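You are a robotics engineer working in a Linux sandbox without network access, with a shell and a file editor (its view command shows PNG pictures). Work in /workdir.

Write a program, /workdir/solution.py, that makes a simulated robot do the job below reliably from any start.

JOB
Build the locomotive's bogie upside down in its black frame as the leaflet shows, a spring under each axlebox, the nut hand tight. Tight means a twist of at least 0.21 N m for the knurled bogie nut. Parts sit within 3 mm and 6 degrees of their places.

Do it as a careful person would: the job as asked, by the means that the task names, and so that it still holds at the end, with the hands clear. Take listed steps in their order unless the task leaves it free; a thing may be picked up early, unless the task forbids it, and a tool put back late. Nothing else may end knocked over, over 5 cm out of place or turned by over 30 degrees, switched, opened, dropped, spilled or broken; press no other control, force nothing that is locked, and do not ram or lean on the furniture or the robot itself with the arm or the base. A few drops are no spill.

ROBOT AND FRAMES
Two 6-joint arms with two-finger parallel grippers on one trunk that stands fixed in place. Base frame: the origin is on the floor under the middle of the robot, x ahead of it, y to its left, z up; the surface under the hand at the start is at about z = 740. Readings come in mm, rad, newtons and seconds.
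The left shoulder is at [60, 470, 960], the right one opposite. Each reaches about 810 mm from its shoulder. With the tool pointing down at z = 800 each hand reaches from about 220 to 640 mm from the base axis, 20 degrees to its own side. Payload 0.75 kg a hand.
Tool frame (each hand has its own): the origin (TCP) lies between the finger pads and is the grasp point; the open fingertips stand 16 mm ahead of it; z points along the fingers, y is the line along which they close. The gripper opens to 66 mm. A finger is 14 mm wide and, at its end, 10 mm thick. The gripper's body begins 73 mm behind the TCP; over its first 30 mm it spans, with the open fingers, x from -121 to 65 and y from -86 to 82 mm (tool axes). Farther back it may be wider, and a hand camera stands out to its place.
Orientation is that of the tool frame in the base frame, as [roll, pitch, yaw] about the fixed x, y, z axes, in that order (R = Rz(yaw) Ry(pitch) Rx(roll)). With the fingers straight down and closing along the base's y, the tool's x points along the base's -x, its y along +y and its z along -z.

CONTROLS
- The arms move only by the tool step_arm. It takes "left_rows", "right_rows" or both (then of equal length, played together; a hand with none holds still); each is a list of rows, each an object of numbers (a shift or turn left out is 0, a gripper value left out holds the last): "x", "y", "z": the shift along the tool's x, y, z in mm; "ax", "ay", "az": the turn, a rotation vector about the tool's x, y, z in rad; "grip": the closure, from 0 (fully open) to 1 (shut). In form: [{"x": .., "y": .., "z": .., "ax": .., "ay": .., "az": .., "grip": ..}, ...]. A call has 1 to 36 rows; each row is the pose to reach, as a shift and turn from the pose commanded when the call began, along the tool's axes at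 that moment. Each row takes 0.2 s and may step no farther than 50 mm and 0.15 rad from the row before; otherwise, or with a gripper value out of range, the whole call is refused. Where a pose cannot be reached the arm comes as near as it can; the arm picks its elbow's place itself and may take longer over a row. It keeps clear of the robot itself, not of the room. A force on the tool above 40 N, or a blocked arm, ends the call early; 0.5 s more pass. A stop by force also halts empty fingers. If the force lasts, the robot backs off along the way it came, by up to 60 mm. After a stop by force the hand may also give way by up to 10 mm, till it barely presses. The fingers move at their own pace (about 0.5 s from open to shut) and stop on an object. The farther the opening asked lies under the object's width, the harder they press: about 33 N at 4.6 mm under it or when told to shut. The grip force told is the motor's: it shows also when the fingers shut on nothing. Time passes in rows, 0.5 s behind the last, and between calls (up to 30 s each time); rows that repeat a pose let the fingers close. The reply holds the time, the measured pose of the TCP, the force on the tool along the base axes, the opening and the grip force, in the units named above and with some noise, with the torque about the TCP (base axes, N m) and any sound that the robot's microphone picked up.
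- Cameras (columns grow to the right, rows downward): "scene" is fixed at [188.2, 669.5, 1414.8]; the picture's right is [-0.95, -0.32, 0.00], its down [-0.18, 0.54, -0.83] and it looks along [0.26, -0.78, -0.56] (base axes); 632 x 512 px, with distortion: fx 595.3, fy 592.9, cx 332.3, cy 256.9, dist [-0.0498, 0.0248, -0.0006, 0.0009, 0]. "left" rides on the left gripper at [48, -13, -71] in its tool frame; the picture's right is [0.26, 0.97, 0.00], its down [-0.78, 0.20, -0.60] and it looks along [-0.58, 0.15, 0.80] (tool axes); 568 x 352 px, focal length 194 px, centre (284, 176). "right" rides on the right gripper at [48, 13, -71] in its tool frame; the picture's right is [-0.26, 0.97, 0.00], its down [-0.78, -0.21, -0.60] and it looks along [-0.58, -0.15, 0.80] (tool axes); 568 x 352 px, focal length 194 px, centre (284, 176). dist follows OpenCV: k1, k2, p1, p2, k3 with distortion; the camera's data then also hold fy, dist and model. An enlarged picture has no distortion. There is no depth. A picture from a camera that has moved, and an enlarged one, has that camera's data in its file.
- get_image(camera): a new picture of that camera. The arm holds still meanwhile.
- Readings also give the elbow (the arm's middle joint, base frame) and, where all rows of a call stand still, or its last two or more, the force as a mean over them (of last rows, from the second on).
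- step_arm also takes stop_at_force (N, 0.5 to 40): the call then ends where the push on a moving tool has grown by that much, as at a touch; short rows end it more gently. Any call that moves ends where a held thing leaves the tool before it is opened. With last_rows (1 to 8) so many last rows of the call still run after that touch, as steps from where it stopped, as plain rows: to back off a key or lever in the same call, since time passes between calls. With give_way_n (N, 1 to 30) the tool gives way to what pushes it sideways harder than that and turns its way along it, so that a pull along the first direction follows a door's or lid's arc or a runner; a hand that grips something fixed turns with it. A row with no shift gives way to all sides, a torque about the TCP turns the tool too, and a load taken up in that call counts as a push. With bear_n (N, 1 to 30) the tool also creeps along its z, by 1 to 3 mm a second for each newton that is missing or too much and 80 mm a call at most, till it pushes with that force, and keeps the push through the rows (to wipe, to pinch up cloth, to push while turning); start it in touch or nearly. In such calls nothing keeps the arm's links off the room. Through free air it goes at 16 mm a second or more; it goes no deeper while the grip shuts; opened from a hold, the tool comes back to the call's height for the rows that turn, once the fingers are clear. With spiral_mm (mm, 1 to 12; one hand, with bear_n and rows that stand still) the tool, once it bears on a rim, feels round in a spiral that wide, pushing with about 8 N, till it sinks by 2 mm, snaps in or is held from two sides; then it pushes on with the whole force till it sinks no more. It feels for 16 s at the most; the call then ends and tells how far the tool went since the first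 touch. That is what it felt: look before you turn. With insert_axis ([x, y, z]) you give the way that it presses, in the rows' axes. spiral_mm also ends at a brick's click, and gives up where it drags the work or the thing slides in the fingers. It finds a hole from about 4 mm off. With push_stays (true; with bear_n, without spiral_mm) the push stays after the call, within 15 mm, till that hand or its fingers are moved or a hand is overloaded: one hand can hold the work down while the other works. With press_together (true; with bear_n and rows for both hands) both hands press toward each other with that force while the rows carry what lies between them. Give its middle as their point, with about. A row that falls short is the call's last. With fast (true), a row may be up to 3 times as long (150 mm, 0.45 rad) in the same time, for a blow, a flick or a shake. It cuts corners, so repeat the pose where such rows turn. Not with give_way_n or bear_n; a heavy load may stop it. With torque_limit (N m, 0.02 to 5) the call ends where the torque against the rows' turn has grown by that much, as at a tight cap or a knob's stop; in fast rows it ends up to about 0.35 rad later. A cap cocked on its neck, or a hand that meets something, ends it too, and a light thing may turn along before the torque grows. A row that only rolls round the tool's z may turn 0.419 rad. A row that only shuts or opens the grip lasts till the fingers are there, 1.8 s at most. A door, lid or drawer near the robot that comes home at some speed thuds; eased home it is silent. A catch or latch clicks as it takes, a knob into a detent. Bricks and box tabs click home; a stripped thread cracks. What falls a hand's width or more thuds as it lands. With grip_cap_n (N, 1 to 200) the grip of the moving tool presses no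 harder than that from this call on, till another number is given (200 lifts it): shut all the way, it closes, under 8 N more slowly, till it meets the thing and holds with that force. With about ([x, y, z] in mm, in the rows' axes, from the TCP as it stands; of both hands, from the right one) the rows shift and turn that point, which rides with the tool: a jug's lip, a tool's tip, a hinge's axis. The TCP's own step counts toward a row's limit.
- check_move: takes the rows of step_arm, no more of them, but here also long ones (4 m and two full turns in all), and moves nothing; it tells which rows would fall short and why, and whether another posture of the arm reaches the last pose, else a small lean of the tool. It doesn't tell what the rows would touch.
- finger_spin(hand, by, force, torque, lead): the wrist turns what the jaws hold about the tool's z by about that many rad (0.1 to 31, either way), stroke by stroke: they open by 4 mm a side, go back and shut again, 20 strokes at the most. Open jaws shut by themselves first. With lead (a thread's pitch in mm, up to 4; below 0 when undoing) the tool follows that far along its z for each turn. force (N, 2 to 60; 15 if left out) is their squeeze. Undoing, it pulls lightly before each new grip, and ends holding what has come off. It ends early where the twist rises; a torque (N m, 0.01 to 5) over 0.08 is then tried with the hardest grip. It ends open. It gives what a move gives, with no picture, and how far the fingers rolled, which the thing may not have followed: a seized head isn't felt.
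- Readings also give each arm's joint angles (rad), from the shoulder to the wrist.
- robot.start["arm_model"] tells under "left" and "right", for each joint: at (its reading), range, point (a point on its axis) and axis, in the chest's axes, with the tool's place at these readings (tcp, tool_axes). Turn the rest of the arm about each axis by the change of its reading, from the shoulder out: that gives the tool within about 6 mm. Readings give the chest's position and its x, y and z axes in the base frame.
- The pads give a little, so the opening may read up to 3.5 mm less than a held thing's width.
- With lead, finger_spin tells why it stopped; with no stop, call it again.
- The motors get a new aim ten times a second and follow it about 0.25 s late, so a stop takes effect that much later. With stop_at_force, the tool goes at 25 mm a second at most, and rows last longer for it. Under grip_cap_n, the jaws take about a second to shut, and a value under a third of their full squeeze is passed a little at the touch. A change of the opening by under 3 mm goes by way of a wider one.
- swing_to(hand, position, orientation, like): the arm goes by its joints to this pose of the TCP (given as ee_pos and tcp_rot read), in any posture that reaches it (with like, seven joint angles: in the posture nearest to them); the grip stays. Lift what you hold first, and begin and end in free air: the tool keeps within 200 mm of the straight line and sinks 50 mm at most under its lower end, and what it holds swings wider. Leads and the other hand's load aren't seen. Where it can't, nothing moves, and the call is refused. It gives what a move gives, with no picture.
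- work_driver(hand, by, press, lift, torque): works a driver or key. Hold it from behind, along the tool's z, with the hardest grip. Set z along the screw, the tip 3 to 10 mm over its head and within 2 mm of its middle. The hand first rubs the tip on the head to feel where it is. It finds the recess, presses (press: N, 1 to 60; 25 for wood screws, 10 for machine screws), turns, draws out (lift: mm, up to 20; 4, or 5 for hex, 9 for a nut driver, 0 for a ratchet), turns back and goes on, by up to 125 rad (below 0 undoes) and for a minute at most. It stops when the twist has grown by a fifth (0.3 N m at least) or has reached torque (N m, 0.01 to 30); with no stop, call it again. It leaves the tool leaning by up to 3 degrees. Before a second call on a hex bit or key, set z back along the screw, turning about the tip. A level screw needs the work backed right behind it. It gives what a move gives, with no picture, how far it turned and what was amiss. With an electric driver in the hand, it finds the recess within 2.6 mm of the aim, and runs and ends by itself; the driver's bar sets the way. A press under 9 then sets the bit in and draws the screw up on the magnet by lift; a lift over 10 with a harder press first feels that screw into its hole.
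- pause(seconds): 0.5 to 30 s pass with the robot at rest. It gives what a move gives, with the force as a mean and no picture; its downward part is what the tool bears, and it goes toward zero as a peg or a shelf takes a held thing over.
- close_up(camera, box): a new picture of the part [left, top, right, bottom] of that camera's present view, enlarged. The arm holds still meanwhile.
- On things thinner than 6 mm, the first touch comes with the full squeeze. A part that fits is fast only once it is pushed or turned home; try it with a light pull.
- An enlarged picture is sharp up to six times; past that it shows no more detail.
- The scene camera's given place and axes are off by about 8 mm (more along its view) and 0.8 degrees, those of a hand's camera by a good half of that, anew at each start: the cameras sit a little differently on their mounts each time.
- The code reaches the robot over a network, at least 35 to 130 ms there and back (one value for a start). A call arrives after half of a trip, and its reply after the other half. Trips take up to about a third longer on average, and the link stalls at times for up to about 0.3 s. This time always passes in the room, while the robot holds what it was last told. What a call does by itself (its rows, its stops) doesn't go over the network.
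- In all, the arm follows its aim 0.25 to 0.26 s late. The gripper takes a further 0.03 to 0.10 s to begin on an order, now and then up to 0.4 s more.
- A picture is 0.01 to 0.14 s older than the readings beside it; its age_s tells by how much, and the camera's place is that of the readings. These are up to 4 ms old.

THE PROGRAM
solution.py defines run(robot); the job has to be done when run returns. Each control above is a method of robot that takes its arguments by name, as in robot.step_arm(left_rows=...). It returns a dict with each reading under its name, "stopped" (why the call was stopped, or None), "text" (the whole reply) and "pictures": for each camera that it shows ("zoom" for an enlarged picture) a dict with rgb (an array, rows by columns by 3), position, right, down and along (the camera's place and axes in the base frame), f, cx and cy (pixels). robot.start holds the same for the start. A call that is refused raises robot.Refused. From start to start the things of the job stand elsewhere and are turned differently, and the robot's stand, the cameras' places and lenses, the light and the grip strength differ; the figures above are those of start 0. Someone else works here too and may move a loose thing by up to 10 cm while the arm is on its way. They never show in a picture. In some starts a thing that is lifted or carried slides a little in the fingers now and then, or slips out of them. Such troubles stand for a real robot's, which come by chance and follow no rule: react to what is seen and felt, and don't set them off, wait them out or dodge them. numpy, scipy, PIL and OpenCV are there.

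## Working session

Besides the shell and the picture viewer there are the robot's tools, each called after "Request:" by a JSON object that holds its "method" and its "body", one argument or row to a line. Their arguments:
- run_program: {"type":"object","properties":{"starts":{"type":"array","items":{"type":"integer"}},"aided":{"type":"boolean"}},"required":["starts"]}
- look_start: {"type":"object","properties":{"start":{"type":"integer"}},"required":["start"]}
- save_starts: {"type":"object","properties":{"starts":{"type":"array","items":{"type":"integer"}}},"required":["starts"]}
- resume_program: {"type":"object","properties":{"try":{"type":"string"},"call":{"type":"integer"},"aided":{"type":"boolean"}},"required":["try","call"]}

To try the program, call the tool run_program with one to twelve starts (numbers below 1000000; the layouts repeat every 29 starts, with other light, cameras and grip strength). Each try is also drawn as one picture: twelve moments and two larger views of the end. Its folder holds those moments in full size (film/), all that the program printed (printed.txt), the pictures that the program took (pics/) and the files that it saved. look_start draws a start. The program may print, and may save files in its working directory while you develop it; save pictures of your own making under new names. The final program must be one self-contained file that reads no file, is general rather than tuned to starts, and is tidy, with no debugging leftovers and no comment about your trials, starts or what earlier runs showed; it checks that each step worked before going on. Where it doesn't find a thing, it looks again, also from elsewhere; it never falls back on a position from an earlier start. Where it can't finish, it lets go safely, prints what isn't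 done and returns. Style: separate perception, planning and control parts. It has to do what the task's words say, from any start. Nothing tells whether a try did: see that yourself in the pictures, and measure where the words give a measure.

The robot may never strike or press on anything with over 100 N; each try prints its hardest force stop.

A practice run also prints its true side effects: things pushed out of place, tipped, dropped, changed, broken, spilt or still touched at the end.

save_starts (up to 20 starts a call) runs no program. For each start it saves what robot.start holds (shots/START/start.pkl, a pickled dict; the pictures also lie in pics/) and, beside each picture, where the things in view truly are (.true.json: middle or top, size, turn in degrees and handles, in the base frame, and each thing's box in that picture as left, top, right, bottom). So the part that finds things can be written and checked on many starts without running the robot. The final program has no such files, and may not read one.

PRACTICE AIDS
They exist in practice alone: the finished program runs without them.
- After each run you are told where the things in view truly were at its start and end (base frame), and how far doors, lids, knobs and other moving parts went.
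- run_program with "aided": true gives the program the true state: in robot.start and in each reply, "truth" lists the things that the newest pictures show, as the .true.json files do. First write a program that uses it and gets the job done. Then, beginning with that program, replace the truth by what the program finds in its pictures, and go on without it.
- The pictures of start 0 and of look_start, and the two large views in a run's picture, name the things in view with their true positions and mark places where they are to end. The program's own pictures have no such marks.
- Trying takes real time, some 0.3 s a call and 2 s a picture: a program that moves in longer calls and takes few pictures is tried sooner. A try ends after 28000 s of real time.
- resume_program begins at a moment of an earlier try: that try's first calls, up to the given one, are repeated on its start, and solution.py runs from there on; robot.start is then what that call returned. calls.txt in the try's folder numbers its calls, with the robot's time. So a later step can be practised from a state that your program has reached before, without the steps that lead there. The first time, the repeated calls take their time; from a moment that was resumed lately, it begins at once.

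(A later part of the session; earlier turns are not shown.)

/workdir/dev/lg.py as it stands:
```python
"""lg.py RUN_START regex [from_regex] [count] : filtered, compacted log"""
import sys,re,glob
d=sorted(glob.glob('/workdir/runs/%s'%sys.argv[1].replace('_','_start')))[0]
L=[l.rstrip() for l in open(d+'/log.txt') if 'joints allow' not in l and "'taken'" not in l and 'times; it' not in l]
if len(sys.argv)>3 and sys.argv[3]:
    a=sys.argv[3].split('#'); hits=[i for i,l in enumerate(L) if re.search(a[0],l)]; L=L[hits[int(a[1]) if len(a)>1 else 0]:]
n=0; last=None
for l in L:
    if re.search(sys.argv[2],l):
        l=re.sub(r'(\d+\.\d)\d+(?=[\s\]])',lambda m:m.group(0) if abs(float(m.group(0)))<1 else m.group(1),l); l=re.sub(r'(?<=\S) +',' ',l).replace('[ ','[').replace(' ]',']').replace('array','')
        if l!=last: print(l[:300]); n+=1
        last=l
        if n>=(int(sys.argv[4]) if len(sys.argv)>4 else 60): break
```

```bash
cd /workdir; sed -n 300,520p src/i_job.py
```

```text
            else:
                arm.go_straight(hover)
            if self.follow_frame(move, self.check_hold(move)):
                goal = self.stock.frame.pose @ in_frame @ move.grasp
                off = difference(arm.tool, raised(goal, seat.clear + 9))
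                if norm(off[:2]) < 4.5 and -4 < off[2] < 10 and norm(off[3:]) < rad(1.8):
                    return goal
        raise Trouble(f"the {move.part.kind.name} could not be lined up")

    def lower(self, arm, goal, seat):
        """Take the part down till it is to be let go, or till something bars the way."""
        point = goal[:3, 3]
        if arm.tool[2, 3] - point[2] > seat.entry + 16:
            arm.go_straight(raised(goal, seat.entry + 11), 40)
        arm.ease(point + (seat.entry + 3) * EZ, aside=0.5, above=1.5)
        height = max(seat.entry - 5.5, seat.drop)
        if arm.ease(point + height * EZ, aside=2.0, above=1.2, stride=4.5) > 2.5:
            return
        while height > seat.drop + 8:
            height -= 7
            arm.go_straight(raised(goal, height), GENTLE, trust=0.2)
            if arm.tool[2, 3] - point[2] > height + 4.5:
                return
        arm.ease(point + (seat.drop + 0.3) * EZ, aside=2.5, stride=4.5)

    def insert(self, move):
        arm, part, seat = move.arm, move.part, move.seat
        in_frame = self.reach_frame(move)
        chaos(self, move)  # DEV
        for x, y in FEELING_ROUND:
            goal = shifted(self.line_up(move, in_frame), self.stock.frame.pose[:3, :3] @ (x, y, 0))
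            goal = shifted(goal, -WHEEL_DRIFT * (part.kind is WHEEL_SET) * goal[:3, 0])
            self.lower(arm, goal, seat)
            if arm.tool[2, 3] - goal[2, 3] < seat.guided:
                log("  down", arm.tool[2, 3] - goal[2, 3])  # DEV
                break
            log("  BARRED", arm.tool[2, 3] - goal[2, 3])  # DEV
            arm.go_straight(raised(arm.tool, goal[2, 3] + seat.clear + 9 - arm.tool[2, 3]), 40)
        else:
            raise Trouble(f"the {part.kind.name} does not go in")
        if part.kind is NUT:
            checkpoint(self, "nut")  # DEV
            self.screw_on(move)
        self.let_go(move)
        arm.go_straight(raised(arm.tool, seat.clear + 12), 50)
        if part.kind is not NUT:
            self.inspect(arm, part, seat)

    def press_home(self, wheel_set):
        """Press on the axle, in case an axlebox under it has stuck in its slot."""
        arm, tool = self.right, self.planner.pressing(wheel_set)
        if tool is not None:
            arm.open_to(0)
            self.travel(arm, raised(tool, 35))
            arm.go_straight(raised(tool, 14), 40)
            above = arm.ease(tool[:3, 3] - 2 * EZ, aside=1.5)
            log("  PRESSED", above, arm.reply["right_force"])  # DEV
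            arm.go_straight(raised(tool, 35), 40)
            arm.open_to(45)

    def unhook(self, wheel_set):
        """Free a hub that hangs on an axlebox: take most of the slant out of the axle, and push it toward that hub."""
        move, uphill = self.planner.gripping(wheel_set), wheel_set.pose[:3, 2] * np.sign(wheel_set.pose[2, 2])
        if move:
            arm, hub = move.arm, pose(wheel_set.middle + 40 * uphill)
            arm.open_to(move.opening)
            self.travel(arm, arm.chain.within_reach(hover_over(WHEEL_SET, move.pick)))
            if self.take_hold(move):
                arm.bear(WHEEL_SET.weight)
                arm.go_straight(hub @ pose(rotation=turn(0.65 * uphill[2] * np.cross(EZ, uphill))) @ inverse(hub) @ arm.tool, GENTLE, trust=0)
                log("  LEVELLED", arm.tool[:3, 3] - move.pick[:3, 3], np.degrees(difference(arm.tool, move.pick)[3:]), arm.reply["right_force"])  # DEV
                arm.shove(uphill * (1, 1, 0), 4.0)
                arm.bear(0.0)
                arm.open_to(move.opening)
                arm.go_straight(hover_over(WHEEL_SET, arm.tool), 50)
            arm.open_to(45)

    def inspect(self, arm, part, seat):
        """Look, from several sides if need be, whether the part sits in its seat; if not, it stays loose.

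        A wheel set that shows askew is helped home between the looks.
        """
        stock, eyes, fits = self.stock, [], []
        seat.part = part.seat = None
        arm.open_to(45)
        for _ in range(4 if part.kind is WHEEL_SET else 3):
            if part.kind is WHEEL_SET and fits and fits[-1].score > SEATED[WHEEL_SET]:
                part.pose = fits[-1].pose
                (self.unhook if abs(part.pose[2, 2]) > math.sin(rad(5)) else self.press_home)(part)
                eyes, fits = [], []
            part.pose = stock.frame.pose @ seat.pose
            self.face([arm], part.middle, 150 if part.kind in SMALL else 200, without=part, shunned=eyes)
            if not self.sight_frame(arm):
                self.find_frame(arm)
                continue
            part.pose = stock.frame.pose @ seat.pose
            view = arm.look(part.box)
            fit = stock.fit_seated(part, view)
            off = difference(fit.pose, part.pose)
            log("  SEATED", part.kind.name, fit.score, fit.count, off * np.r_[1, 1, 1, 57, 57, 57], truth_near(part, self))  # DEV
            note_fit(view, part.kind, fit)  # DEV
            in_place = norm(off[:2]) < 3 and abs(off[2]) < 3.5 and abs(off[5]) < rad(6 if part.kind in SMALL else 3.5)
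            if fit.score > SEATED[part.kind] and in_place and norm(off[3:5]) < rad(MOST_TILT[part.kind]):
                seat.part, part.seat = part, seat
                return
            eyes.append(view.eye)
            fits.append(fit)
        log("  UNSEATED")  # DEV
        best = max(fits, key=lambda fit: fit.score, default=None)
        if best and best.score > SEATED[part.kind]:
            part.pose = best.pose
        else:
            self.lose(part)

    # ---- the nut ----

    def twist(self, arm, angle, step, limit):
        """Turn the wrist on; tells whether the twist rose to the limit."""
        try:
            arm.roll(angle, step, torque_limit=limit)
        except Stopped as stop:
            log("  stroke STOP", "torque" in str(stop), limit, arm.read[5], arm.reply[arm.side + "_torque"], arm.gap)  # DEV
            return "torque" in str(stop)
        log("  stroke", limit, arm.read[5], arm.reply[arm.side + "_torque"], arm.gap, arm.reply[arm.side + "_grip_force"])  # DEV
        return False

    def grip_anew(self, move):
        """Open, turn the wrist back, and close on the nut where it now shows; tells whether that is far down."""
        arm, nut = move.arm, move.part
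        for _ in range(4):
            try:
                arm.open_to(max(move.release, move.width + 7))
                arm.roll(-STROKE - arm.read[5])
                fit = self.stock.fit_seated(nut, arm.look(nut.box))
                log("  nut", fit.score, fit.pose[:3, 3] - nut.middle, apply(inverse(self.stock.frame.pose), fit.pose[:3, 3]), truth_near(nut, self), nut_turn())  # DEV
                if fit.score > SEATED[NUT]:
                    nut.pose = pose(fit.pose[:3, 3], nut.pose[:3, :3])
                arm.ease(nut.middle + norm(move.grasp[:3, 3]) * EZ, aside=0.6, above=1.2)
                arm.open_to(0)
            except Stopped:
                continue
            if move.is_held():
                return nut.middle[2] - self.stock.frame.middle[2] < move.seat.position[2] + 3
        self.stock.parts.remove(nut)
        raise Trouble("the nut is not on its stud")

    def screw_on(self, move):
        """Run the nut down with strokes of the wrist, pull it tight, and prove that with a new grip.

        From here on the nut is not a thing to be carried: it would take the whole bogie along.
        """
        arm, nut, seat = move.arm, move.part, move.seat
        proof = float(np.clip(0.0135 * arm.reply[arm.side + "_grip_force"], *PROOF_TWIST))
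        self.feel_hold(move)
        self.move, move.grasp = None, pose(move.grasp[2, 3] * EZ, move.grasp[:3, :3])
        self.grip_anew(move)
        for stroke in range(20):
            met = self.twist(arm, STROKE - arm.read[5], 0.25, RUNNING_TWIST)
            if self.grip_anew(move) and met or stroke > 11:
                self.twist(arm, 1.05, 0.03, HARD_TWIST)
                if self.grip_anew(move) and self.twist(arm, 0.6, 0.03, proof):
                    seat.part, nut.seat = nut, seat
                    measure_tightness(self, move)  # DEV
                    return
                self.grip_anew(move)
        seat.attempts = MOST_ATTEMPTS
        raise Trouble("the nut does not get tight")

    # ---- when things go wrong ----

    def free_hands(self):
        """Put down what is held, and draw back from the table; returns the part that has left the fingers, if any."""
        move = self.move
        if move and move.is_held():
            self.setbacks += 1
            if self.setbacks > 2:
                return self.leave_here(move)
            move.arm.go_straight(raised(move.arm.tool, 25), 40)
            self.move = self.planner.setting_aside(move)
            return self.put_down(self.move)
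        for arm in (self.left, self.right):
            arm.bear(0.0)
            if arm.tool[2, 3] < TABLE + 150:
                arm.open_to(arm.gap + 8)
                arm.go_straight(raised(backed(arm.tool, 10), 20), 50)
        self.move = None
        return move and move.part

    def recover(self):
        lost = self.free_hands()
        if lost:
            self.lose(lost)

    def withdraw(self):
        """Leave the work with empty hands, and take them well away from it."""
        for _ in range(6):
            try:
                self.free_hands()
                for arm in (self.right, self.left):
                    self.park(arm)
                return
            except Trouble as trouble:
                print("While withdrawing:", trouble)


def run(robot):
    job = Job(robot)
    try:
        job.build()
        print("The bogie is built and its nut is tight.")
    except (Trouble, robot.Refused) as trouble:
        print(f"Not done: {trouble}. Still to be fitted:", ", ".join(seat.kind.name for seat in job.empty_seats()))
        log("END", trouble)  # DEV
    finally:
        job.withdraw()
        log("FINISHED t", job.right.reply["time_s"], "cpu", cpu())  # DEV
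```

```bash
cd /workdir; cat src/h_eyes.py
```

```text
# ======================================================================================
# Control: getting to know the hands and the table
# ======================================================================================

def varied(arm, tools, count):
    """So many of the poses, as unlike in their joints as can be, in an order that is quick to visit."""
    joints = arm.chain.joints(np.array(tools)) * vec(2, 3, 2, 2, 2, 0.8)
    chosen = [int(np.argmin(np.linalg.norm(joints - np.median(joints, 0), axis=1)))]
    while len(chosen) < min(count, len(tools)):
        chosen.append(int(np.linalg.norm(joints[:, None] - joints[chosen], axis=2).min(1).argmax()))
    return [tools[index] for index in sorted(chosen, key=lambda index: joints[index, 5])]


def parking(arm):
    return pose((320, arm.chain.shoulder[1], 1020), pointing())


TRAVEL_OF_RIM = vec(1, 1, 1, 100, 100, 100)
VIEWING_LEANS = [(0, 0)] + [(lean, aside) for lean in (12, 24, 36, 46) for aside in (-60, -30, 0, 30, 60)] + [
    (12, aside) for aside in (120, 180, 240)]


class Bench:
    """The two arms and what they know of the table."""

    def __init__(self, robot):
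        self.robot = robot
        self.left, self.right = Arm(robot, "left"), Arm(robot, "right")
        self.calibration = Calibration([self.left, self.right])
        self.overviews, self.stock, self.move = [], None, None

    def soar(self, arm, goal):
        """Go to a pose high above everything on the table."""
        arm.follow(arm.chain.sweep(arm.tool, goal), BRISK)

    def park(self, arm):
        if self.stock:
            self.cross(arm, parking(arm))
        else:
            self.soar(arm, parking(arm))

    def find_board(self, arm):
        side = np.sign(arm.chain.shoulder[1])
        for x, y, z, yaw, lean in ((330, 70, 1040, 0, 15), (330, 180, 1080, -35, 25), (380, 20, 1000, -20, 0)):
            self.soar(arm, pose((x, side * y, z), pointing(side * rad(yaw), rad(lean), side * rad(yaw))))
            view = arm.look()
            guess = spot_board(view)
            fit = fit_board(view, guess.pose, rough=True)
            log("board", arm.side, guess.score, fit.score, fit.count, fit.pose[:3, 3])  # DEV
            if guess.score > 0.3 and fit.score > 0.5 and fit.count > 170:
                return view, fit
        raise Trouble("the parts board was not found")

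    def calibrate(self, arm):
        """Look at the board from many postures, and at the fingertips."""
        calibration = self.calibration
        view, fit = self.find_board(arm)
        calibration.add(arm, view, fit, "board")
        calibration.solve()
        centre = flat_pose(*calibration.things["board"])[:3, 3]
        tools = [arm.facing(centre, pointing(rad(yaw), rad(lean), arm.chain.bearing(centre) + rad(aside)), distance)
                 for yaw in range(0, 360, 30) for lean in (0, 15, 30, 42) for aside in (-35, 0, 35)
                 for distance in (270, 340)]
        tools = [tool for tool in tools if arm.chain.slack(tool) > 0.03 and tool[2, 3] > TABLE + 165
                 and 290 < tool[0, 3] < centre[0] + 40 and abs(arm.chain.joints(tool)[5]) < 2.3]
        seen_fingers = False
        for index, tool in enumerate(varied(arm, tools, 8)):
            self.soar(arm, tool)
            view = arm.look()
            self.overviews.append((arm, view))
            fit = fit_board(view, flat_pose(*calibration.things["board"]), rough=True)
            log("  view", fit.score, fit.count, view.joints)  # DEV
            if fit.score > 0.5 and fit.count > 120:
                calibration.add(arm, view, fit, "board")
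            if index > 1 and not seen_fingers:
                views = [arm.look(apply(arm.tool, (PAD_X, side * 36, 12)), 4) for side in (1, -1)]
                fit = fit_fingers(views)
                log("  fingers", fit.score)  # DEV
                seen_fingers = fit.score > 0.8
                if seen_fingers:
                    calibration.add(arm, views[0], fit)
            misfits = calibration.solve()
        log(misfits, calibration.values * np.r_[[57.3] * 6, 1, 1, 1, [57.3] * 3], calibration.things)  # DEV

    def get_to_know(self):
        """Calibrate both arms, map the table and find the parts."""
        for arm, other in ((self.left, self.right), (self.right, self.left)):
            self.park(other)
            self.overviews.append((other, other.look()))
            self.calibrate(arm)
        for arm, view in self.overviews:
            arm.orient(view)
        views, self.overviews = [view for _, view in reversed(self.overviews)], []
        board = flat_pose(*self.calibration.things["board"])
        stock = self.stock = Stock(Ground(board, views))
        for view in views:
            stock.add_large(view.screened([]), views)
        stock.ground = Ground(board, views, stock.parts)
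        self.search(stock.missing, None)
        stock.ground = Ground(board, views, stock.parts)

    # ---- getting about ----

    def cross(self, arm, goal):
        """Take the hand, and what it holds, over everything to the goal; after a stop, higher and more slowly."""
        move = self.move if self.move and self.move.arm is arm else None
        room = self.stock.room(move and move.part)
        load = move and apply(inverse(move.grasp), move.part.kind.shape.vertices)
        for stops in range(5):
            try:
                if arm.flipped:
                    arm.unflip()
                way = room.route(arm.chain, arm.tool, goal, arm.gap, load, 25 * stops)
                if move and (arm.stalls_on(way) or stops and overload(arm.read, arm.load) > -0.6):
                    for turns in room.hoisting(arm.chain, arm.tool, arm.gap, load, arm.load):
                        arm.turn_joints(turns, CARRYING / 2 / (1 + stops / 2))
                        log("  hoist", arm.tool[:3, 3], arm.read, overload(arm.read, arm.load), arm.reply[arm.side + "_force"])  # DEV
                    way = room.route(arm.chain, arm.tool, goal, arm.gap, load, 25 * stops)
                return arm.follow(way, (CARRYING if move else BRISK) / (1 + stops))
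            except Stopped:
                pass
            finally:
                if move:
                    self.feel_hold(move)
        raise Trouble("the arm was stopped on its way")

    def feel_hold(self, move):
        """Note where the carried part now is, provided that the fingers still hold it."""
        move.part.pose = move.arm.tool @ inverse(move.grasp)
        if not move.is_held():
            raise Trouble(f"the {move.part.kind.name} has left the fingers")

    def travel(self, arm, goal):
        """Cross to the goal when the other hand has made way."""
        other = self.left if arm is self.right else self.right
        if norm(other.tool[:3, 3] - parking(other)[:3, 3]) > 30:
            self.park(other)
        self.cross(arm, goal)

    def viewpoint(self, arm, target, distance, without=None, shunned=(), upright=0.0):
        """A tool pose with a steep, free view of the target, if any, and not from the shunned places."""
        room, outward = self.stock.room(without, self.move and self.move.part), arm.chain.bearing(target)
        tools = np.array([arm.facing(target, pointing(rad(yaw), rad(lean), outward + rad(aside)), distance)
                          for yaw in range(0, 360, 20) for lean, aside in VIEWING_LEANS])
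        costs = posture_cost(arm.chain, tools)
        tools, costs = tools[np.isfinite(costs)], costs[np.isfinite(costs)]
        if not len(tools):
            return None
        cameras = tools @ arm.mount
        sights = unit(cameras[:, :3, 3] - target)
        rays = (target + circle(4, 4))[:, None, None] + sights[:, None] * np.arange(6, 150, 3)[:, None]
        costs = 0.1 * costs + np.arccos(sights[:, 2]) + 2 * (rays[..., 2] < at(room.tops, rays)).any(2).mean(0)
        costs += upright * np.abs(cameras[:, 0, 0]) + 0.1 * np.abs(arm.chain.joints(tools) - arm.read).max(1)
        for eye in shunned:
            costs += np.maximum(1 - np.linalg.norm(sights - unit(eye - target), axis=1) / 0.45, 0)
        costs += np.where(room.lack(tools, arm.gap) < 0, 0, np.inf)
        return tools[costs.argmin()] if np.isfinite(costs.min()) else None

    def face(self, arms, target, distance, **wishes):
        """Bring the first of the arms that can see the target to where it does."""
        for arm, farther in itertools.product(arms, (0, 50, 110)):
            tool = self.viewpoint(arm, target, distance + farther, **wishes)
            if tool is not None:
                self.travel(arm, tool)
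                return arm
        return None

    def arms_for(self, point):
        return sorted((self.left, self.right), key=lambda arm: norm(point - arm.chain.shoulder) + 90 * (arm is self.left))

    # ---- searching ----

    def sight_frame(self, arm, *zoomed):
        """Look at the frame from where the hand is; tells whether it is there."""
        view = arm.look()
        fit = self.stock.refit_frame([view, *zoomed])
        log("  frame", fit.score, fit.count, difference(fit.pose, self.stock.frame.pose) * np.r_[1, 1, 1, 57, 57, 57], "z", fit.pose[2, 3])  # DEV
        note_fit(view, FRAME, fit)  # DEV
        seen = fit.score > SURE[FRAME] - 0.12 and fit.count > 120
        if seen:
            self.stock.move_frame(fit.pose)
        return seen

    def sight_board(self, arm):
        """Look whether the board has been shifted."""
        board = self.stock.ground.board
        if self.face([arm], board[:3, 3], 330):
            fit = self.stock.refit_board(arm.look())
            log("  board", fit.score, fit.count, difference(fit.pose, board) * np.r_[1, 1, 1, 57, 57, 57])  # DEV
            if fit.score > 0.5 and fit.count > 120 and norm(difference(fit.pose, board) * TRAVEL_OF_RIM) > 2.5:
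                self.stock.move_board(flat_pose(*fit.pose[:2, 3], yaw_of(fit.pose)))

    def examine(self, arm, view):
        """Enlarge the spots on the table where the arm's present view may show a missing small part."""
        stock = self.stock
        for kind in stock.missing():
            for spot in stock.spots(kind, view) if kind in SMALL else ():
                if kind in stock.missing():
                    fit = recognise(kind, arm.look(spot + corners((-25, -25, 0), (25, 25, 0))), spot, stock.ground, stock.bodies())
                    log("  spot", kind.name, spot, fit.score, fit.pose[:3, 3])  # DEV
                    note_fit(STATE["view"], kind, fit)  # DEV
                    stock.note(kind, fit)

    def scan(self, arms, target, distance, shunned):
        """Look over a stretch of the table for the parts that are missing."""
        arm = self.face(arms, target, distance, shunned=shunned, upright=0.5)
        if arm:
            if arm.gap > 25:
                arm.open_to(14)
            if set(self.stock.missing()) & set(LARGE):
                self.stock.add_large(arm.look())
            view = arm.look(target + distance / 330 * corners((-95, -140, 0), (95, 140, 0)))
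            shunned.append(view.eye)
            self.examine(arm, view)

    def clear_up_doubts(self):
        """Look from near by at the spots that may be missing parts."""
        stock, checked = self.stock, []
        doubts, stock.doubts = sorted(stock.doubts, key=lambda doubt: -doubt.margin), []
        for doubt in doubts:
            known = [part.middle for part in stock.parts + [other for other in checked if other.kind is doubt.kind]]
            if doubt.kind in stock.missing() and all(norm(doubt.middle - point) > 11 for point in known) and len(checked) < 6:
                checked.append(doubt)
                arm = self.face(self.arms_for(doubt.middle), doubt.middle, 170)
                if arm:
                    fit = stock.refit(doubt, arm.look(doubt.surroundings))
                    log("  doubt", doubt.kind.name, doubt.middle, doubt.score, fit.score)  # DEV
                    note_fit(STATE["view"], doubt.kind, fit)  # DEV
                    stock.note(doubt.kind, fit)
        stock.doubts = []

    def look_round(self, low, high, distance, sides, shunned):
        """Views from several sides of a box in the frame's axes, made to agree on the frame's place."""
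        frame, arm, views = self.stock.frame, self.right, []
        for _ in range(sides):
            if self.stock.missing() and self.face([arm], apply(frame.pose, (low + high) / 2), distance, shunned=shunned):
                arm.open_to(14)
                self.sight_frame(arm)
                view = arm.look(apply(frame.pose, corners(low, high)))
                views.append((view, frame.pose))
                shunned.append(view.eye)
                self.examine(arm, view)
        return [view.moved(frame.pose @ inverse(then)) for view, then in views]

    def search_bogie(self, shunned):
        """Look at the bogie for missing parts that have fallen onto it, and more closely where small ones may be."""
        stock = self.stock
        views = self.look_round(vec(-105, -55, 15), vec(105, 55, 35), 290, 3, shunned)
        checkpoint(self, "hunt")  # DEV
        for kind in stock.missing() if len(views) > 1 else ():
            for spot in [apply(inverse(stock.frame.pose), spot) for spot in Hunt(kind, views, stock).spots()]:
                reach, near = kind.shape.radius + 12, views
                if kind in SMALL and kind in stock.missing():
                    near = self.look_round(spot - reach, spot + reach, 160, 2, [])
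                if kind in stock.missing() and len(near) > 1:
                    part = Part(kind, Hunt(kind, near, stock).best_near(apply(stock.frame.pose, spot)))
                    log("  ASTRAY", kind.name, [view.n for view in near], part.score, apply(inverse(stock.frame.pose), part.middle), np.degrees(kind.rest_of(part.pose)[2]), truth_near(part, self))  # DEV
                    if part.score > FOUND_ASTRAY[kind] and all(norm(other.middle - part.middle) > 8 for other in stock.of(kind)):
                        stock.parts.append(part)

    def search(self, wanted, near):
        """Scan about the point, if one is given, then the whole table twice, and the bogie in between, while wanted() holds."""
        board = self.stock.ground.board
        rounds = [[(apply(board, (x * way, y, 5)), 330) for y, way in rows for x in columns] for rows, columns in (
            (((-50, 1), (-290, -1), (190, 1)), (-130, 0, 130)), (((250, -1), (70, 1), (-170, -1), (-390, 1)), (-170, -60, 60, 160)))]
        if near is not None:
            near = vec(*near[:2], TABLE + 5)
            rounds = [[(near, 300)], [(near + shift, 330) for shift in circle(1, 4) * (110, 130, 0)]] + [
                sorted(stations, key=lambda station: norm(station[0] - near)) for stations in rounds]
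        shunned, round_bogie = [], []
        for index, stations in enumerate(rounds):
            earlier = list(shunned)
            for target, distance in stations:
                if wanted():
                    seen_from = list(earlier) * (index > 0)
                    self.scan(self.arms_for(target), target, distance, seen_from)
                    shunned += seen_from[-1:]
            self.clear_up_doubts()
            if wanted() and self.stock.of(FRAME) and (index or near is not None and norm(near - self.stock.frame.middle) < 220):
                self.search_bogie(round_bogie)
        log("stock", [(part.kind.name, part.middle, round(part.score, 2)) for part in self.stock.loose()], [k.name for k in self.stock.missing()])  # DEV
```

```bash
cd /workdir; python3 dev/lg.py 063_72 'PLAN|grip|DEAD|DRAG|TROUBLE|  board|END|LOST' | cut -c1-200 | tail -42; ls runs/063_start72 | head -40
```

```text
  grip -0.79 10.7 11.7 [-0.23 0.06 -1.1 -0.24 0.37 0.1]
PLAN spring left table [566.9 231.5 747.] [416. -16. 757.] cost 1.9 lean [7.4 7.5] 11.7 25.7 20.7 [-4.5 -0. 13.] t 369.6 cpu 57.3
  grip -0.41 10.6 11.7 [-0. 0.19 -0.41 -0.02 -0.09 0.25]
PLAN spring right seat [416.4 -16.5 757.] [357.6 -184.8 760.2] cost 1.0 lean [0. 0.28] 11.7 25.7 20.7 [0. 0. 13.] t 418.3 cpu 58.9
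  grip -0.41 10.6 11.7 [-0.44 -0.04 -0.61 -0.54 -0.41 -0.]
PLAN wheel set right table [551.2 64.4 790.1] [560. -384. 779.] cost 6.5 lean [48.9 22.5] 13.0 27.0 33.0 [0. -0. 6.] t 495.1 cpu 80.3
  grip 1.1 12.3 13.0 [2.3 0.32 2.7 1.4 -2.5 -1.7]
PLAN wheel set left table [550.3 169.4 789.7] [432. 144. 788.6] cost 2.3 lean [26.8 22.5] 13.0 27.0 33.0 [-0. 0. 6.] t 451.9 cpu 102.2
  grip 0.67 12.5 13.0 [1.7 0.09 2.6 -0.29 -1.6 -0.28]
PLAN axlebox right table [338.2 -24.9 751.] [416. -384. 751.] cost 0.62 lean [0.03 0.] 18.6 32.6 27.6 [-2.5 0. 8.] t 606.5 cpu 115.3
  grip -1.0 18.0 18.6 [0.01 -0.77 -1.0 -0.99 0. 0.48]
PLAN nut right table [331.8 64.9 749.0] [576. -272. 749.] cost 0.74 lean [15.0 15.] 27.8 41.8 36.8 [0.78 -0. 12.9] t 685.6 cpu 131.3
  grip -1.6 26.5 27.8 [0.22 0.76 -1.9 -0.44 -0.26 0.2]
PLAN axlebox left table [340.8 235.5 751.0] [416. 0. 761.] cost 0.91 lean [7.5 7.5] 18.6 32.6 27.6 [-0. 0. 11.] t 654.2 cpu 142.4
  grip -1.6 18.0 18.6 [-0.95 -0.68 -1.7 -0.15 0.09 -0.35]
PLAN parts board left table [491.3 44.5 740.] [462.3 44.5 740.] cost 0.85 lean [0. 0.] 7.0 21.0 21.0 [-28.3 -99.1 27.2] t 776.4 cpu 156.2
  grip 4.6 0.1 7.0 [3.6 -0.21 4.5 -0.15 -0.55 0.27]
PLAN parts board left table [491.3 44.5 740.] [462.3 44.5 740.] cost 1.0 lean [0. 0.] 7.0 21.0 21.0 [28.3 99.1 27.2] t 811.0 cpu 166.2
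TROUBLE stopped in row 1 (left hand): the force on the tool passed its limit at 40 N (the readings are from after the stop); the commanded pose is now the measured one
PLAN parts board left table [491.3 44.5 740.] [462.3 44.5 740.] cost 1.0 lean [0. 0.] 7.0 21.0 21.0 [28.3 99.1 27.2] t 840.1 cpu 174.9
  grip 4.5 0.0 7.0 [2.5 -0.7 4.1 -0.26 -0.43 -0.22]
PLAN parts board left table [491.3 44.5 740.] [462.3 44.5 740.] cost 1.6 lean [0. 0.] 7.0 21.0 21.0 [-69.1 80.3 27.2] t 863.1 cpu 184.9
  grip -0.31 0.3 7.0 [-1.2 -1.5 -0.23 0.23 0.1 -0.12]
PLAN parts board left table [491.3 44.5 740.] [462.3 44.5 740.] cost 1.7 lean [0. 0.] 7.0 21.0 21.0 [69.1 -80.3 27.2] t 891.9 cpu 193.4
  grip -0.34 0.1 7.0 [-0.67 -2.2 -0.27 -0.25 -0.15 -0.42]
PLAN parts board left table [491.3 44.5 740.] [462.3 44.5 740.] cost 2.6 lean [0. 0.] 7.0 21.0 21.0 [-100. 35. 27.2] t 918.5 cpu 199.9
  grip -0.4 0.0 7.0 [1.1 -1.0 -0.25 -0.27 -0.57 -0.04]
PLAN parts board left table [491.3 44.5 740.] [462.3 44.5 740.] cost 2.6 lean [0. 0.] 7.0 21.0 21.0 [100. -35. 27.2] t 944.8 cpu 206.4
  grip 0.44 0.0 7.0 [0.02 0.33 -0.29 -0.03 -0.3 -0.12]
PLAN parts board left table [491.3 44.5 740.] [462.3 44.5 740.] cost 3.3 lean [0. 0.] 7.0 21.0 21.0 [-28.3 -99.1 27.2] t 970.2 cpu 214.1
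  grip 4.4 0.0 7.0 [2.9 -0.8 4.2 -0.24 -0.37 0.22]
PLAN parts board left table [491.3 44.5 740.] [462.3 44.5 740.] cost 3.5 lean [0. 0.] 7.0 21.0 21.0 [28.3 99.1 27.2] t 1000.1 cpu 223.3
  grip 4.4 0.0 7.0 [2.9 -0.79 4.6 -0.46 -0.3 0.41]
PLAN parts board left table [491.3 44.5 740.] [462.3 44.5 740.] cost 4.1 lean [0. 0.] 7.0 21.0 21.0 [-69.1 80.3 27.2] t 1029.1 cpu 232.7
  grip -0.1 0.1 7.0 [-0.56 0.24 -0.09 -0.17 0.01 0.29]
PLAN parts board left table [491.3 44.5 740.] [462.3 44.5 740.] cost 4.2 lean [0. 0.] 7.0 21.0 21.0 [69.1 -80.3 27.2] t 1055.6 cpu 239.3
  grip 0.22 0.0 7.0 [0.34 -0.57 -0.08 -0.22 -0.1 0.04]
PLAN parts board left table [491.3 44.5 740.] [462.3 44.5 740.] cost 5.1 lean [0. 0.] 7.0 21.0 21.0 [-100. 35. 27.2] t 1080.5 cpu 246.8
  grip -0.24 0.2 7.0 [1.0 -1.6 -0.49 -0.15 -0.06 0.31]
PLAN parts board left table [491.3 44.5 740.] [462.3 44.5 740.] cost 5.1 lean [0. 0.] 7.0 21.0 21.0 [100. -35. 27.2] t 1109.6 cpu 256.3
  grip 0.11 0.0 7.0 [0.24 -0.47 -0.29 -0.14 -0.12 0.05]
END the spring could not be fitted
calls.txt
film
film.png
fits.pks
job_0082.pk
job_0136.pk
job_0227.pk
job_0281.pk
lags.pks
log.txt
pics
printed.txt
solution.py
views00.pks
views01.pks
```

```bash
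cd /workdir; cat src/g_arm.py
```

```text
# ======================================================================================
# Control: one arm, its gripper and its camera
# ======================================================================================

ROW_TIME, MOST_ROWS = 0.2, 36
CLEAR_PIXEL = (284, 80)
BRISK, CARRYING, STEADY, GENTLE = 170.0, 130.0, 70.0, 25.0
PLAY = vec(2.2, 13.0, 5.5, 2.5, 3.0, 3.3) / 1000
DROOP = vec(0, 0.08, 0.02, 0, 0, 0) / 1000
LOAD_DROOP, LOAD_PLAY = vec(0, 7, 1, 9, 16, 0) / 1e6, vec(0, 3.3, 0.5, 1.7, 3, 0) / 1e6
DRAG, FORCE_LIMIT = vec(0, -13.0, 24.0, 0, 0, 0), 38.0
LEAST_TURN = vec(1.0, 1.5, 3.0, 5.0, 1.5, 6.0) / 1000


class Trouble(Exception):
    """A step did not go as planned."""


class Stopped(Trouble):
    """A move was cut short."""


def camera_pose(picture):
    axes = np.array([picture["right"], picture["down"], picture["along"]]).T
    return pose(picture["position"], Rotation.from_matrix(axes).as_matrix())


class Arm:
    """Moves one tool through true poses, making up for the joints' offsets and friction."""

    def __init__(self, robot, side):
        self.robot, self.side = robot, side
        start = robot.start
        self.chain = Chain(vec(*start["chest position"]) + start["arm_model"][side]["point"][1])
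        self.offsets, self.trim = np.zeros(6), np.zeros(6)
        self.take(start)
        self.aim = self.chain.tool(self.read)
        self.nominal_mount = inverse(self.aim) @ camera_pose(start["pictures"][side])
        self.mount = self.nominal_mount
        self.sag, self.heading, self.load = vec(0, 0.033, 0.008, 0, 0, 0), np.zeros(6), 0.0
        self.picture_size = vec(*start["pictures"][side]["rgb"].shape[1::-1])
        self.lens = {key: start["pictures"][side][key] for key in ("f", "cx", "cy")}

    def take(self, reply):
        axes = Rotation.from_euler("xyz", reply[self.side + "_tcp_rot"]).as_matrix()
        self.read = self.chain.joints(pose(reply[self.side + "_ee_pos"], axes))
        self.gap = reply[self.side + "_finger_gap"]
        self.reply = reply

    @property
    def tool(self):
        return self.chain.tool(self.read + self.trim + self.offsets)

    @property
    def overloaded(self):
        return overload(self.read, self.load) > 0.15

    @property
    def flipped(self):
        """Whether the wrist is bent the other way than the chain reckons with."""
        return self.reply[self.side + "_joint angles"][5] < 0

    def stalls_on(self, tools):
        """Tells whether the shoulder would have to lift more than it can on the way through the poses."""
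        path = self.chain.joints(np.array([self.tool] + list(tools)))
        return np.maximum(-np.diff(path[:, 1]), 0) @ (overload(path[1:], self.load) > 0.15) > 0.01

    # ---- moving ----

    def play_rows(self, aims, grip=None, **options):
        """Send the aims, in as many calls as it takes."""
        for first in range(0, len(aims), MOST_ROWS):
            batch, back, rows = aims[first:first + MOST_ROWS], inverse(self.aim), []
            for aim in batch:
                step = back @ aim
                rows.append(dict(zip(("x", "y", "z", "ax", "ay", "az"), map(float, np.r_[step[:3, 3], turn_of(step)]))))
                if grip is not None:
                    rows[-1]["grip"] = float(grip)
            try:
                self.take(self.robot.step_arm(**{self.side + "_rows": rows}, **options))
            except self.robot.Refused as refusal:
                raise Stopped(f"a move was refused: {refusal}") from None
            self.aim = batch[-1]
            log("      rows", STATE["calls"], self.side, len(rows), "STOP" if self.reply["stopped"] else "", self.tool[:3, 3], self.gap)  # DEV
            short = [key for key in self.reply if "out of reach" in key]
            if self.reply["stopped"] or short:
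                self.aim = self.chain.tool(self.read)
                raise Stopped(self.reply["stopped"] or short[0])

    def lead(self, q):
        """How far each joint's aim has to lie beyond its angle, against weight and friction."""
        lift = self.chain.rates(q)[2]
        return self.sag + (DROOP + self.load * LOAD_DROOP) * lift + self.heading * (PLAY + self.load * LOAD_PLAY * np.abs(lift))

    def drive(self, way, trust):
        """Take the joints through the angles, each with its lead.

        A joint that has next to no way to go keeps its aim. Trust is the weight that the lag
        seen at the end gets in the estimate of the sag.
        """
        aim, last, moved, aims = self.chain.joints(self.aim), self.read.copy(), np.zeros(6, bool), [self.aim]
        for index, q in enumerate(way):
            ahead = way[min(index + 2, len(way) - 1)] - last
            going = np.abs(ahead) > LEAST_TURN
            self.heading[going], last[going] = np.sign(ahead)[going], q[going]
            moved |= going
            aim = np.where(moved, q + self.lead(q), aim)
            aims += line(aims[-1], self.chain.tool(aim), 48, 0.145)
        self.play_rows(aims[1:])
        note_lag(self, aim, moved, trust, way)  # DEV
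        self.sag += trust * moved * (aim - self.read - self.lead(self.read))

    def bear(self, load):
        """Take up or hand over a weight (N) without moving."""
        aim, change = self.chain.joints(self.aim), (load - self.load) * LOAD_DROOP * self.chain.rates(self.read)[2]
        self.load = load
        if np.abs(change).max() > 0.002:
            self.play_rows([self.chain.tool(aim + share * change) for share in (0.5, 1)])

    def follow(self, tools, speed=STEADY, trust=0.8):
        """Go through the poses, easing in and out, and slowing at corners and where the joints' drag
        would be read as a blow."""
        path = np.vstack([self.read, self.chain.joints(np.array(tools)) - self.trim - self.offsets])
        here = [self.chain.tool(q) for q in path]
        steps = np.array([difference(b, a) for a, b in zip(here, here[1:])])
        lengths, angles = np.linalg.norm(steps[:, :3], axis=1), np.linalg.norm(steps[:, 3:], axis=1)
        bends = np.r_[0, np.linalg.norm(np.diff(steps[:, :3] / np.maximum(lengths, 3)[:, None], axis=0), axis=1)]
        drag = np.abs(np.diff(path, axis=0) @ DRAG) * leverage(path[1:]) * (1 + 0.1 * self.load)
        spare = np.maximum(FORCE_LIMIT - false_force(path[1:], self.load), 5)
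        times = np.max([lengths / speed, angles / min(0.6, speed / 200), drag / spare], 0)
        clock = np.cumsum(np.r_[0, times + bends * speed / 600 + 1e-6])
        count = math.ceil(clock[-1] / ROW_TIME)
        moments = np.arange(1, count + 1) / count * clock[-1]
        moments = np.r_[moments[0] / 8, moments[:-1], moments[-1] - moments[0] / 4, moments[-1]]
        self.drive(np.array([np.interp(moments, clock, column) for column in path.T]).T, trust)

    def go_straight(self, goal, speed=STEADY, trust=0.8):
        self.follow([self.chain.within_reach(tool) for tool in line(self.tool, goal)], speed, trust)

    def turn_joints(self, turns, speed):
        """Turn each joint by so much from where it stands."""
        start = self.read + self.trim + self.offsets
        self.follow([self.chain.tool(q) for q in np.linspace(start, start + turns, 13)[1:]], speed, trust=0)

    def creep(self, shift, trust=0.45):
        """Shift the tool by a few millimetres with three joints only, so that the others stay stuck."""
        rates = self.chain.rates(self.read)
        choices = [([0, 2, 4], 1), ([0, 2, 3], 1)] if self.overloaded else [([0, 1, 4], 1), ([0, 1, 3], 1), ([0, 1, 2], 0.3)]
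        used = max(choices, key=lambda choice: abs(np.linalg.det(rates[:, choice[0]])) * choice[1])[0]
        rates, step = rates[:, used], np.zeros(6)
        step[used] = np.linalg.solve(rates.T @ rates + 100 * np.eye(3), rates.T @ shift)
        count = max(2, math.ceil(norm(shift) / GENTLE / ROW_TIME))
        self.drive([self.read + step * k / count for k in range(1, count + 1)], trust)

    def ease(self, point, aside=0.7, above=0.9, stride=4.0, rounds=10):
        """Creep to the point, to within so much aside and above, or till something bars the way down.

        Tells how far above the point the tool has ended.
        """
        stalls = 0
        for _ in range(rounds):
            start, sag = self.tool[:3, 3], self.sag.copy()
            way = point - start
            if norm(way[:2]) < aside and -2 * above < -way[2] < above or stalls == 2:
                break
            way[2] = np.clip(way[2], -stride, stride) if not -2 * above < -way[2] < above else 0
            self.creep(way)
            barred = way[2] < -0.8 and start[2] - self.tool[2, 3] < -0.25 * way[2]
            stalls = stalls + 1 if barred else 0
            if barred and way[2] < -2:
                self.sag = sag
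            log("    ease", way, point - self.tool[:3, 3], self.reply[self.side + "_force"], stalls)  # DEV
        return self.tool[2, 3] - point[2]

    def heave(self, height):
        """Creep straight up, pulling the harder the longer the tool stays down."""
        goal, aim = self.tool[:3, 3] + height * EZ, self.chain.joints(self.aim)
        self.heading[1:3] = -0.6 if self.overloaded else -1, -1
        aim[1:3] = (self.read + self.lead(self.read))[1:3]
        self.play_rows([self.chain.tool(aim)] * 2)
        for _ in range(10):
            way = goal - self.tool[:3, 3]
            if way[2] < 2:
                return
            self.creep(np.clip(way, -5, 5), trust=0.9)
            log("    heave", goal - self.tool[:3, 3], self.reply[self.side + "_force"])  # DEV
        raise Trouble("the part does not come up")

    def pull(self, shift):
        """Draw what the fingers hold along the table, the harder the farther it stays behind; returns the way made."""
        start, asked = self.tool, shift.copy()
        with contextlib.suppress(Stopped):
            for _ in range(5):
                self.go_straight(shifted(start, asked), GENTLE / 2, trust=0)
                short = shift - (self.tool - start)[:3, 3] * (1, 1, 0)
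                log("    pull", asked, short, self.reply[self.side + "_force"], self.gap)  # DEV
                if norm(short) < 4:
                    break
                asked += short * min(0.9, 14 / norm(short))
        self.relax()
        return (self.tool - start)[:3, 3] * (1, 1, 0)

    def shove(self, direction, distance):
        """Push ever harder along the direction, till the tool has gone so far."""
        start = self.tool[:3, 3]
        for _ in range(10):
            if (self.tool[:3, 3] - start) @ direction < distance:
                self.play_rows([shifted(self.aim, 2 * direction)])
                log("  SHOVED", (self.tool[:3, 3] - start) @ direction, self.tool[:3, 3] - start, self.reply[self.side + "_force"])  # DEV
        self.relax()

    def relax(self):
        """Stop pressing on anything."""
        self.heading[:] = 0
        self.play_rows(line(self.aim, self.chain.tool(self.read + self.lead(self.read)), 10))

    def roll(self, angle, step=0.4, **options):
        """Turn the last joint alone."""
        count = 1 + int(abs(angle) / step)
        self.play_rows([self.aim @ pose(rotation=rot_z(angle * k / count)) for k in range(1, count + 1)], **options)

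    def unflip(self):
        """Rise, and swing the wrist back into its usual posture."""
        with contextlib.suppress(Stopped):
            self.play_rows(line(self.aim, raised(self.aim, max(TABLE + 220 - self.aim[2, 3], 0)), 20))
        tool = self.chain.within_reach(pose(self.tool[:3, 3], pointing(self.chain.bearing(self.tool[:3, 3]))))
        try:
            self.take(self.robot.swing_to(hand=self.side, position=tool[:3, 3].tolist(), like=self.robot.start[self.side + "_joint angles"],
                                          orientation=Rotation.from_matrix(tool[:3, :3]).as_euler("xyz").tolist()))
        except self.robot.Refused as refusal:
            raise Stopped(f"a swing was refused: {refusal}") from None
        self.aim = self.chain.tool(self.read) if self.reply["stopped"] else tool

    def open_to(self, gap):
        self.play_rows([self.aim] * 2, grip=np.clip(1 - gap / OPENING, 0, 1))

    # ---- looking ----

    def camera_at(self, tool):
        return tool @ self.mount

    def facing(self, target, axes, distance, pixel=CLEAR_PIXEL):
        """The tool pose with these axes whose camera has the target at that pixel and distance."""
        ray = unit(vec(pixel[0] - self.lens["cx"], pixel[1] - self.lens["cy"], self.lens["f"]))
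        return pose(target - axes @ apply(self.mount, distance * ray), axes)

    def look(self, around=None, magnification=6.0):
        """A picture; if points are given, enlarged to hold them, by magnification at the most."""
        if around is None:
            picture = self.robot.get_image(camera=self.side)["pictures"][self.side]
        else:
            local = apply(inverse(self.camera_at(self.tool)), np.atleast_2d(around))
            pixels = vec(self.lens["cx"], self.lens["cy"]) + self.lens["f"] * local[:, :2] / np.maximum(local[:, 2:], 20)
            pixels = np.clip(pixels, 0, self.picture_size)
            half = self.picture_size / 2 * np.clip((np.ptp(pixels, axis=0) / self.picture_size).max(), 1 / magnification, 1)
            middle = np.clip((pixels.min(0) + pixels.max(0)) / 2, half, self.picture_size - half)
            box = [float(v) for v in np.r_[middle - half, middle + half]]
            picture = self.robot.close_up(camera=self.side, box=box)["pictures"]["zoom"]
        shown = self.chain.joints(camera_pose(picture) @ inverse(self.nominal_mount))
        self.trim = shown - self.read
        view = View(picture, None)
        view.joints, view.gap, view.side = shown, self.gap, self.side
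        self.orient(view)
        keep_view(view, picture)  # DEV
        return view

    def orient(self, view):
        """Give the view its camera's pose and the fingers that screen it, by the present calibration."""
        view.tool = self.chain.tool(view.joints + self.offsets)
        view.camera = self.camera_at(view.tool)
        view.screens = [(fingers(round(view.gap)), view.tool, 0.8)]
```

```bash
cd /workdir; python3 dev/lg.py 063_72 '.' 'PLAN parts board' 32 | grep -v 'drag?' | cut -c1-200; grep -n "PEGS\|STANDS\|BOARD" src/b_shapes.py | head; python3 dev/lg.py 053_14 'PLAN|grip|DEAD|DRAG|TROUBLE|  board|END|LOST' | cut -c1-200 | head -30
```

```text
PLAN parts board left table [491.3 44.5 740.] [462.3 44.5 740.] cost 0.85 lean [0. 0.] 7.0 21.0 21.0 [-28.3 -99.1 27.2] t 776.4 cpu 156.2
      rows 394 left 2 [413.9 -0.51 795.3] 33.0
      rows 395 left 36 [397.8 52.9 858.3] 33.0
      rows 396 left 10 [392.6 67.4 838.4] 33.0
      rows 397 left 2 [392.3 67.8 836.8] 21.2
      rows 398 left 7 [393.3 70.0 776.2] 21.2
      rows 399 left 2 [392.0 71.9 772.] 21.1
    ease [-2. -0.5 -5.] [-0.7 -2.4 -4.8] [-6.2, 7.9, 5.0] 0
      rows 400 left 2 [392.4 71.3 771.8] 20.6
    ease [-0.7 -2.4 -4.8] [-1.1 -1.8 -4.6] [-4.3, 6.7, 13.4] 1
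      rows 401 left 2 [392.7 70.8 771.8] 20.7
    ease [-1.1 -1.8 -4.6] [-1.4 -1.3 -4.6] [-8.1, 11.8, 13.4] 2
      rows 402 left 2 [394.9 69.3 771.7] 0.1
  grip 4.6 0.1 7.0 [3.6 -0.21 4.5 -0.15 -0.55 0.27]
      rows 403 left 2 [394.6 68.8 771.7] 21.4
      rows 404 left 4 [390.8 66.8 786.2] 21.4
PLAN parts board left table [491.3 44.5 740.] [462.3 44.5 740.] cost 1.0 lean [0. 0.] 7.0 21.0 21.0 [28.3 99.1 27.2] t 811.0 cpu 166.2
      rows 405 left 2 [392.4 65.4 790.1] 32.9
      rows 406 left 34 [391.1 67.2 839.2] 32.9
      rows 407 left 2 [391.1 67.8 837.5] 21.0
7:BOARD_HALF, MAT_HALF, BOARD_HEIGHT = vec(135.0, 180.0), vec(130.0, 175.0), 10.0
11:PEGS = [(-100.0, y) for y in (-35.0, 25.0, 85.0, 145.0)]
18:    shape.box((*-BOARD_HALF, 0), (*BOARD_HALF, BOARD_HEIGHT), edges=False)
20:    mat = [(x * MAT_HALF[0], y * MAT_HALF[1], BOARD_HEIGHT) for x, y in ((1, 1), (-1, 1), (-1, -1), (1, -1))]
30:        shape.box(side * (MAT_HALF[0], -BOARD_HALF[1], 0), side * (*BOARD_HALF, BOARD_HEIGHT))
31:        shape.box(side * (-BOARD_HALF[0], MAT_HALF[1], 0), side * (*BOARD_HALF, BOARD_HEIGHT))
44:    for x, y in PEGS:
151:BOARD, RIM, FIXTURES = board_shape(), rim_shape(), fixtures_shape()
182:PARTS_BOARD = Kind("parts board", BOARD, "mat", 1, 0.0, [(EZ, WHOLE)], [np.eye(3)])
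PLAN spring left table [394.7 111.7 757.] [416. -16. 757.] cost 0.71 lean [7.5 7.5] 11.7 25.7 20.7 [0. 0. 13.] t 160.3 cpu 39.8
  grip 0.17 10.7 11.7 [-1.4 0.13 -0.17 0.09 0.33 0.19]
PLAN spring right seat [415. -15.7 757.] [476.1 -169.5 760.6] cost 1.0 lean [0. 0.09] 11.7 25.7 20.7 [0. 0. 13.] t 146.7 cpu 41.0
  grip -1.1 10.5 11.7 [-1.0 0.12 -0.64 -0.05 0.19 0.08]
PLAN spring left table [351.0 137.0 745.8] [416. -16. 762.1] cost 6.9 lean [45. 25.] 11.7 25.7 20.7 [6.5 0. 10.] t 199.3 cpu 43.3
  grip -0.02 10.4 11.7 [-5.8 -6.0 -0.3 0.49 1.0 -2.1]
PLAN spring right seat [416.2 -17.5 757.] [485.3 -228.0 762.7] cost 1.0 lean [0. 0.23] 11.7 25.7 20.7 [0. 0. 13.] t 244.6 cpu 45.0
  grip -0.24 10.9 11.7 [-0.32 -0.41 -1.4 -0.29 0.44 -0.2]
PLAN spring left table [567.3 231.1 747.] [416. -16. 757.] cost 1.9 lean [7.4 7.5] 11.7 25.7 20.7 [-4.5 -0. 13.] t 292.9 cpu 48.1
  grip -0.44 10.7 11.7 [-2.6 -0.47 -0.9 0.22 0.55 -0.18]
PLAN spring right seat [417.1 -16.5 757.] [358.3 -184.0 761.4] cost 1.0 lean [0. 0.59] 11.7 25.7 20.7 [0. 0. 13.] t 335.9 cpu 49.5
  grip 0.3 11.0 11.7 [-0.05 0.64 0.61 0.16 0.15 0.06]
PLAN nut right table [332.6 66.1 749.] [528. -336. 749.] cost 0.70 lean [14.9 15.] 27.8 41.8 36.8 [0.78 -0. 12.9] t 413.4 cpu 57.7
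  grip -0.74 26.5 27.8 [0.36 -0.05 -0.84 0.23 -0.33 0.07]
PLAN axlebox right table [339.2 -24.8 751.] [432. -384. 751.] cost 0.63 lean [0.02 0.] 18.6 32.6 27.6 [-2.5 0. 8.] t 457.2 cpu 70.1
  grip -1.6 17.8 18.6 [0.34 -0.77 -0.6 -0.47 -0.68 1.1]
PLAN axlebox left table [341.3 236.0 751.0] [384. -16. 761.] cost 1.3 lean [7.6 7.5] 30.0 44.0 39.0 [-4.5 0. 10.] t 372.1 cpu 81.0
  grip -0.22 28.9 30.0 [0.01 -0.2 -0.5 -0.6 -0.11 0.1]
PLAN parts board left table [492.1 44.5 740.] [463.1 44.5 740.] cost 0.83 lean [0. 0.] 7.0 21.0 21.0 [-71.6 74.1 27.2] t 537.4 cpu 90.1
  grip 0.59 6.9 7.0 [-0.45 -0.67 0.49 -0.37 -0.55 -0.58]
  DRAGGED parts board [-29. 0. 0.] [-14.4 11.3 0.]
  board 0.93 157 [-1.7 -4.8 0. -0.01 0.03 -2.0]
PLAN wheel set right table [535.0 68.0 790.7] [608. -400. 779.] cost 4.9 lean [49.2 22.5] 13.0 27.0 33.0 [0. -0. 6.] t 509.0 cpu 108.7
  grip 0.78 12.4 13.0 [2.2 -0.07 2.6 1.8 -2.7 -1.7]
PLAN wheel set left table [539.5 173.0 791.8] [432. 144. 788.6] cost 1.7 lean [21.6 15.] 13.0 27.0 33.0 [0. 0. 6.] t 593.0 cpu 131.9
  grip -0.73 12.5 13.0 [-0.04 -0.35 -0.74 -0.5 -0.76 0.23]
PLAN parts board left table [475.8 51.0 740.] [460.8 51.0 740.] cost 0.88 lean [0. 0.] 7.0 21.0 21.0 [28.3 99.1 27.2] t 719.2 cpu 147.7
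  grip -0.51 6.8 7.0 [0.94 -0.51 -0.38 -0.39 -0.08 -0.63]
  DRAGGED parts board [-15. 0. 0.] [-2.7 0.87 0.]
  board 0.95 168 [0.32 -0.32 0. 0. -0.01 0.17]
```

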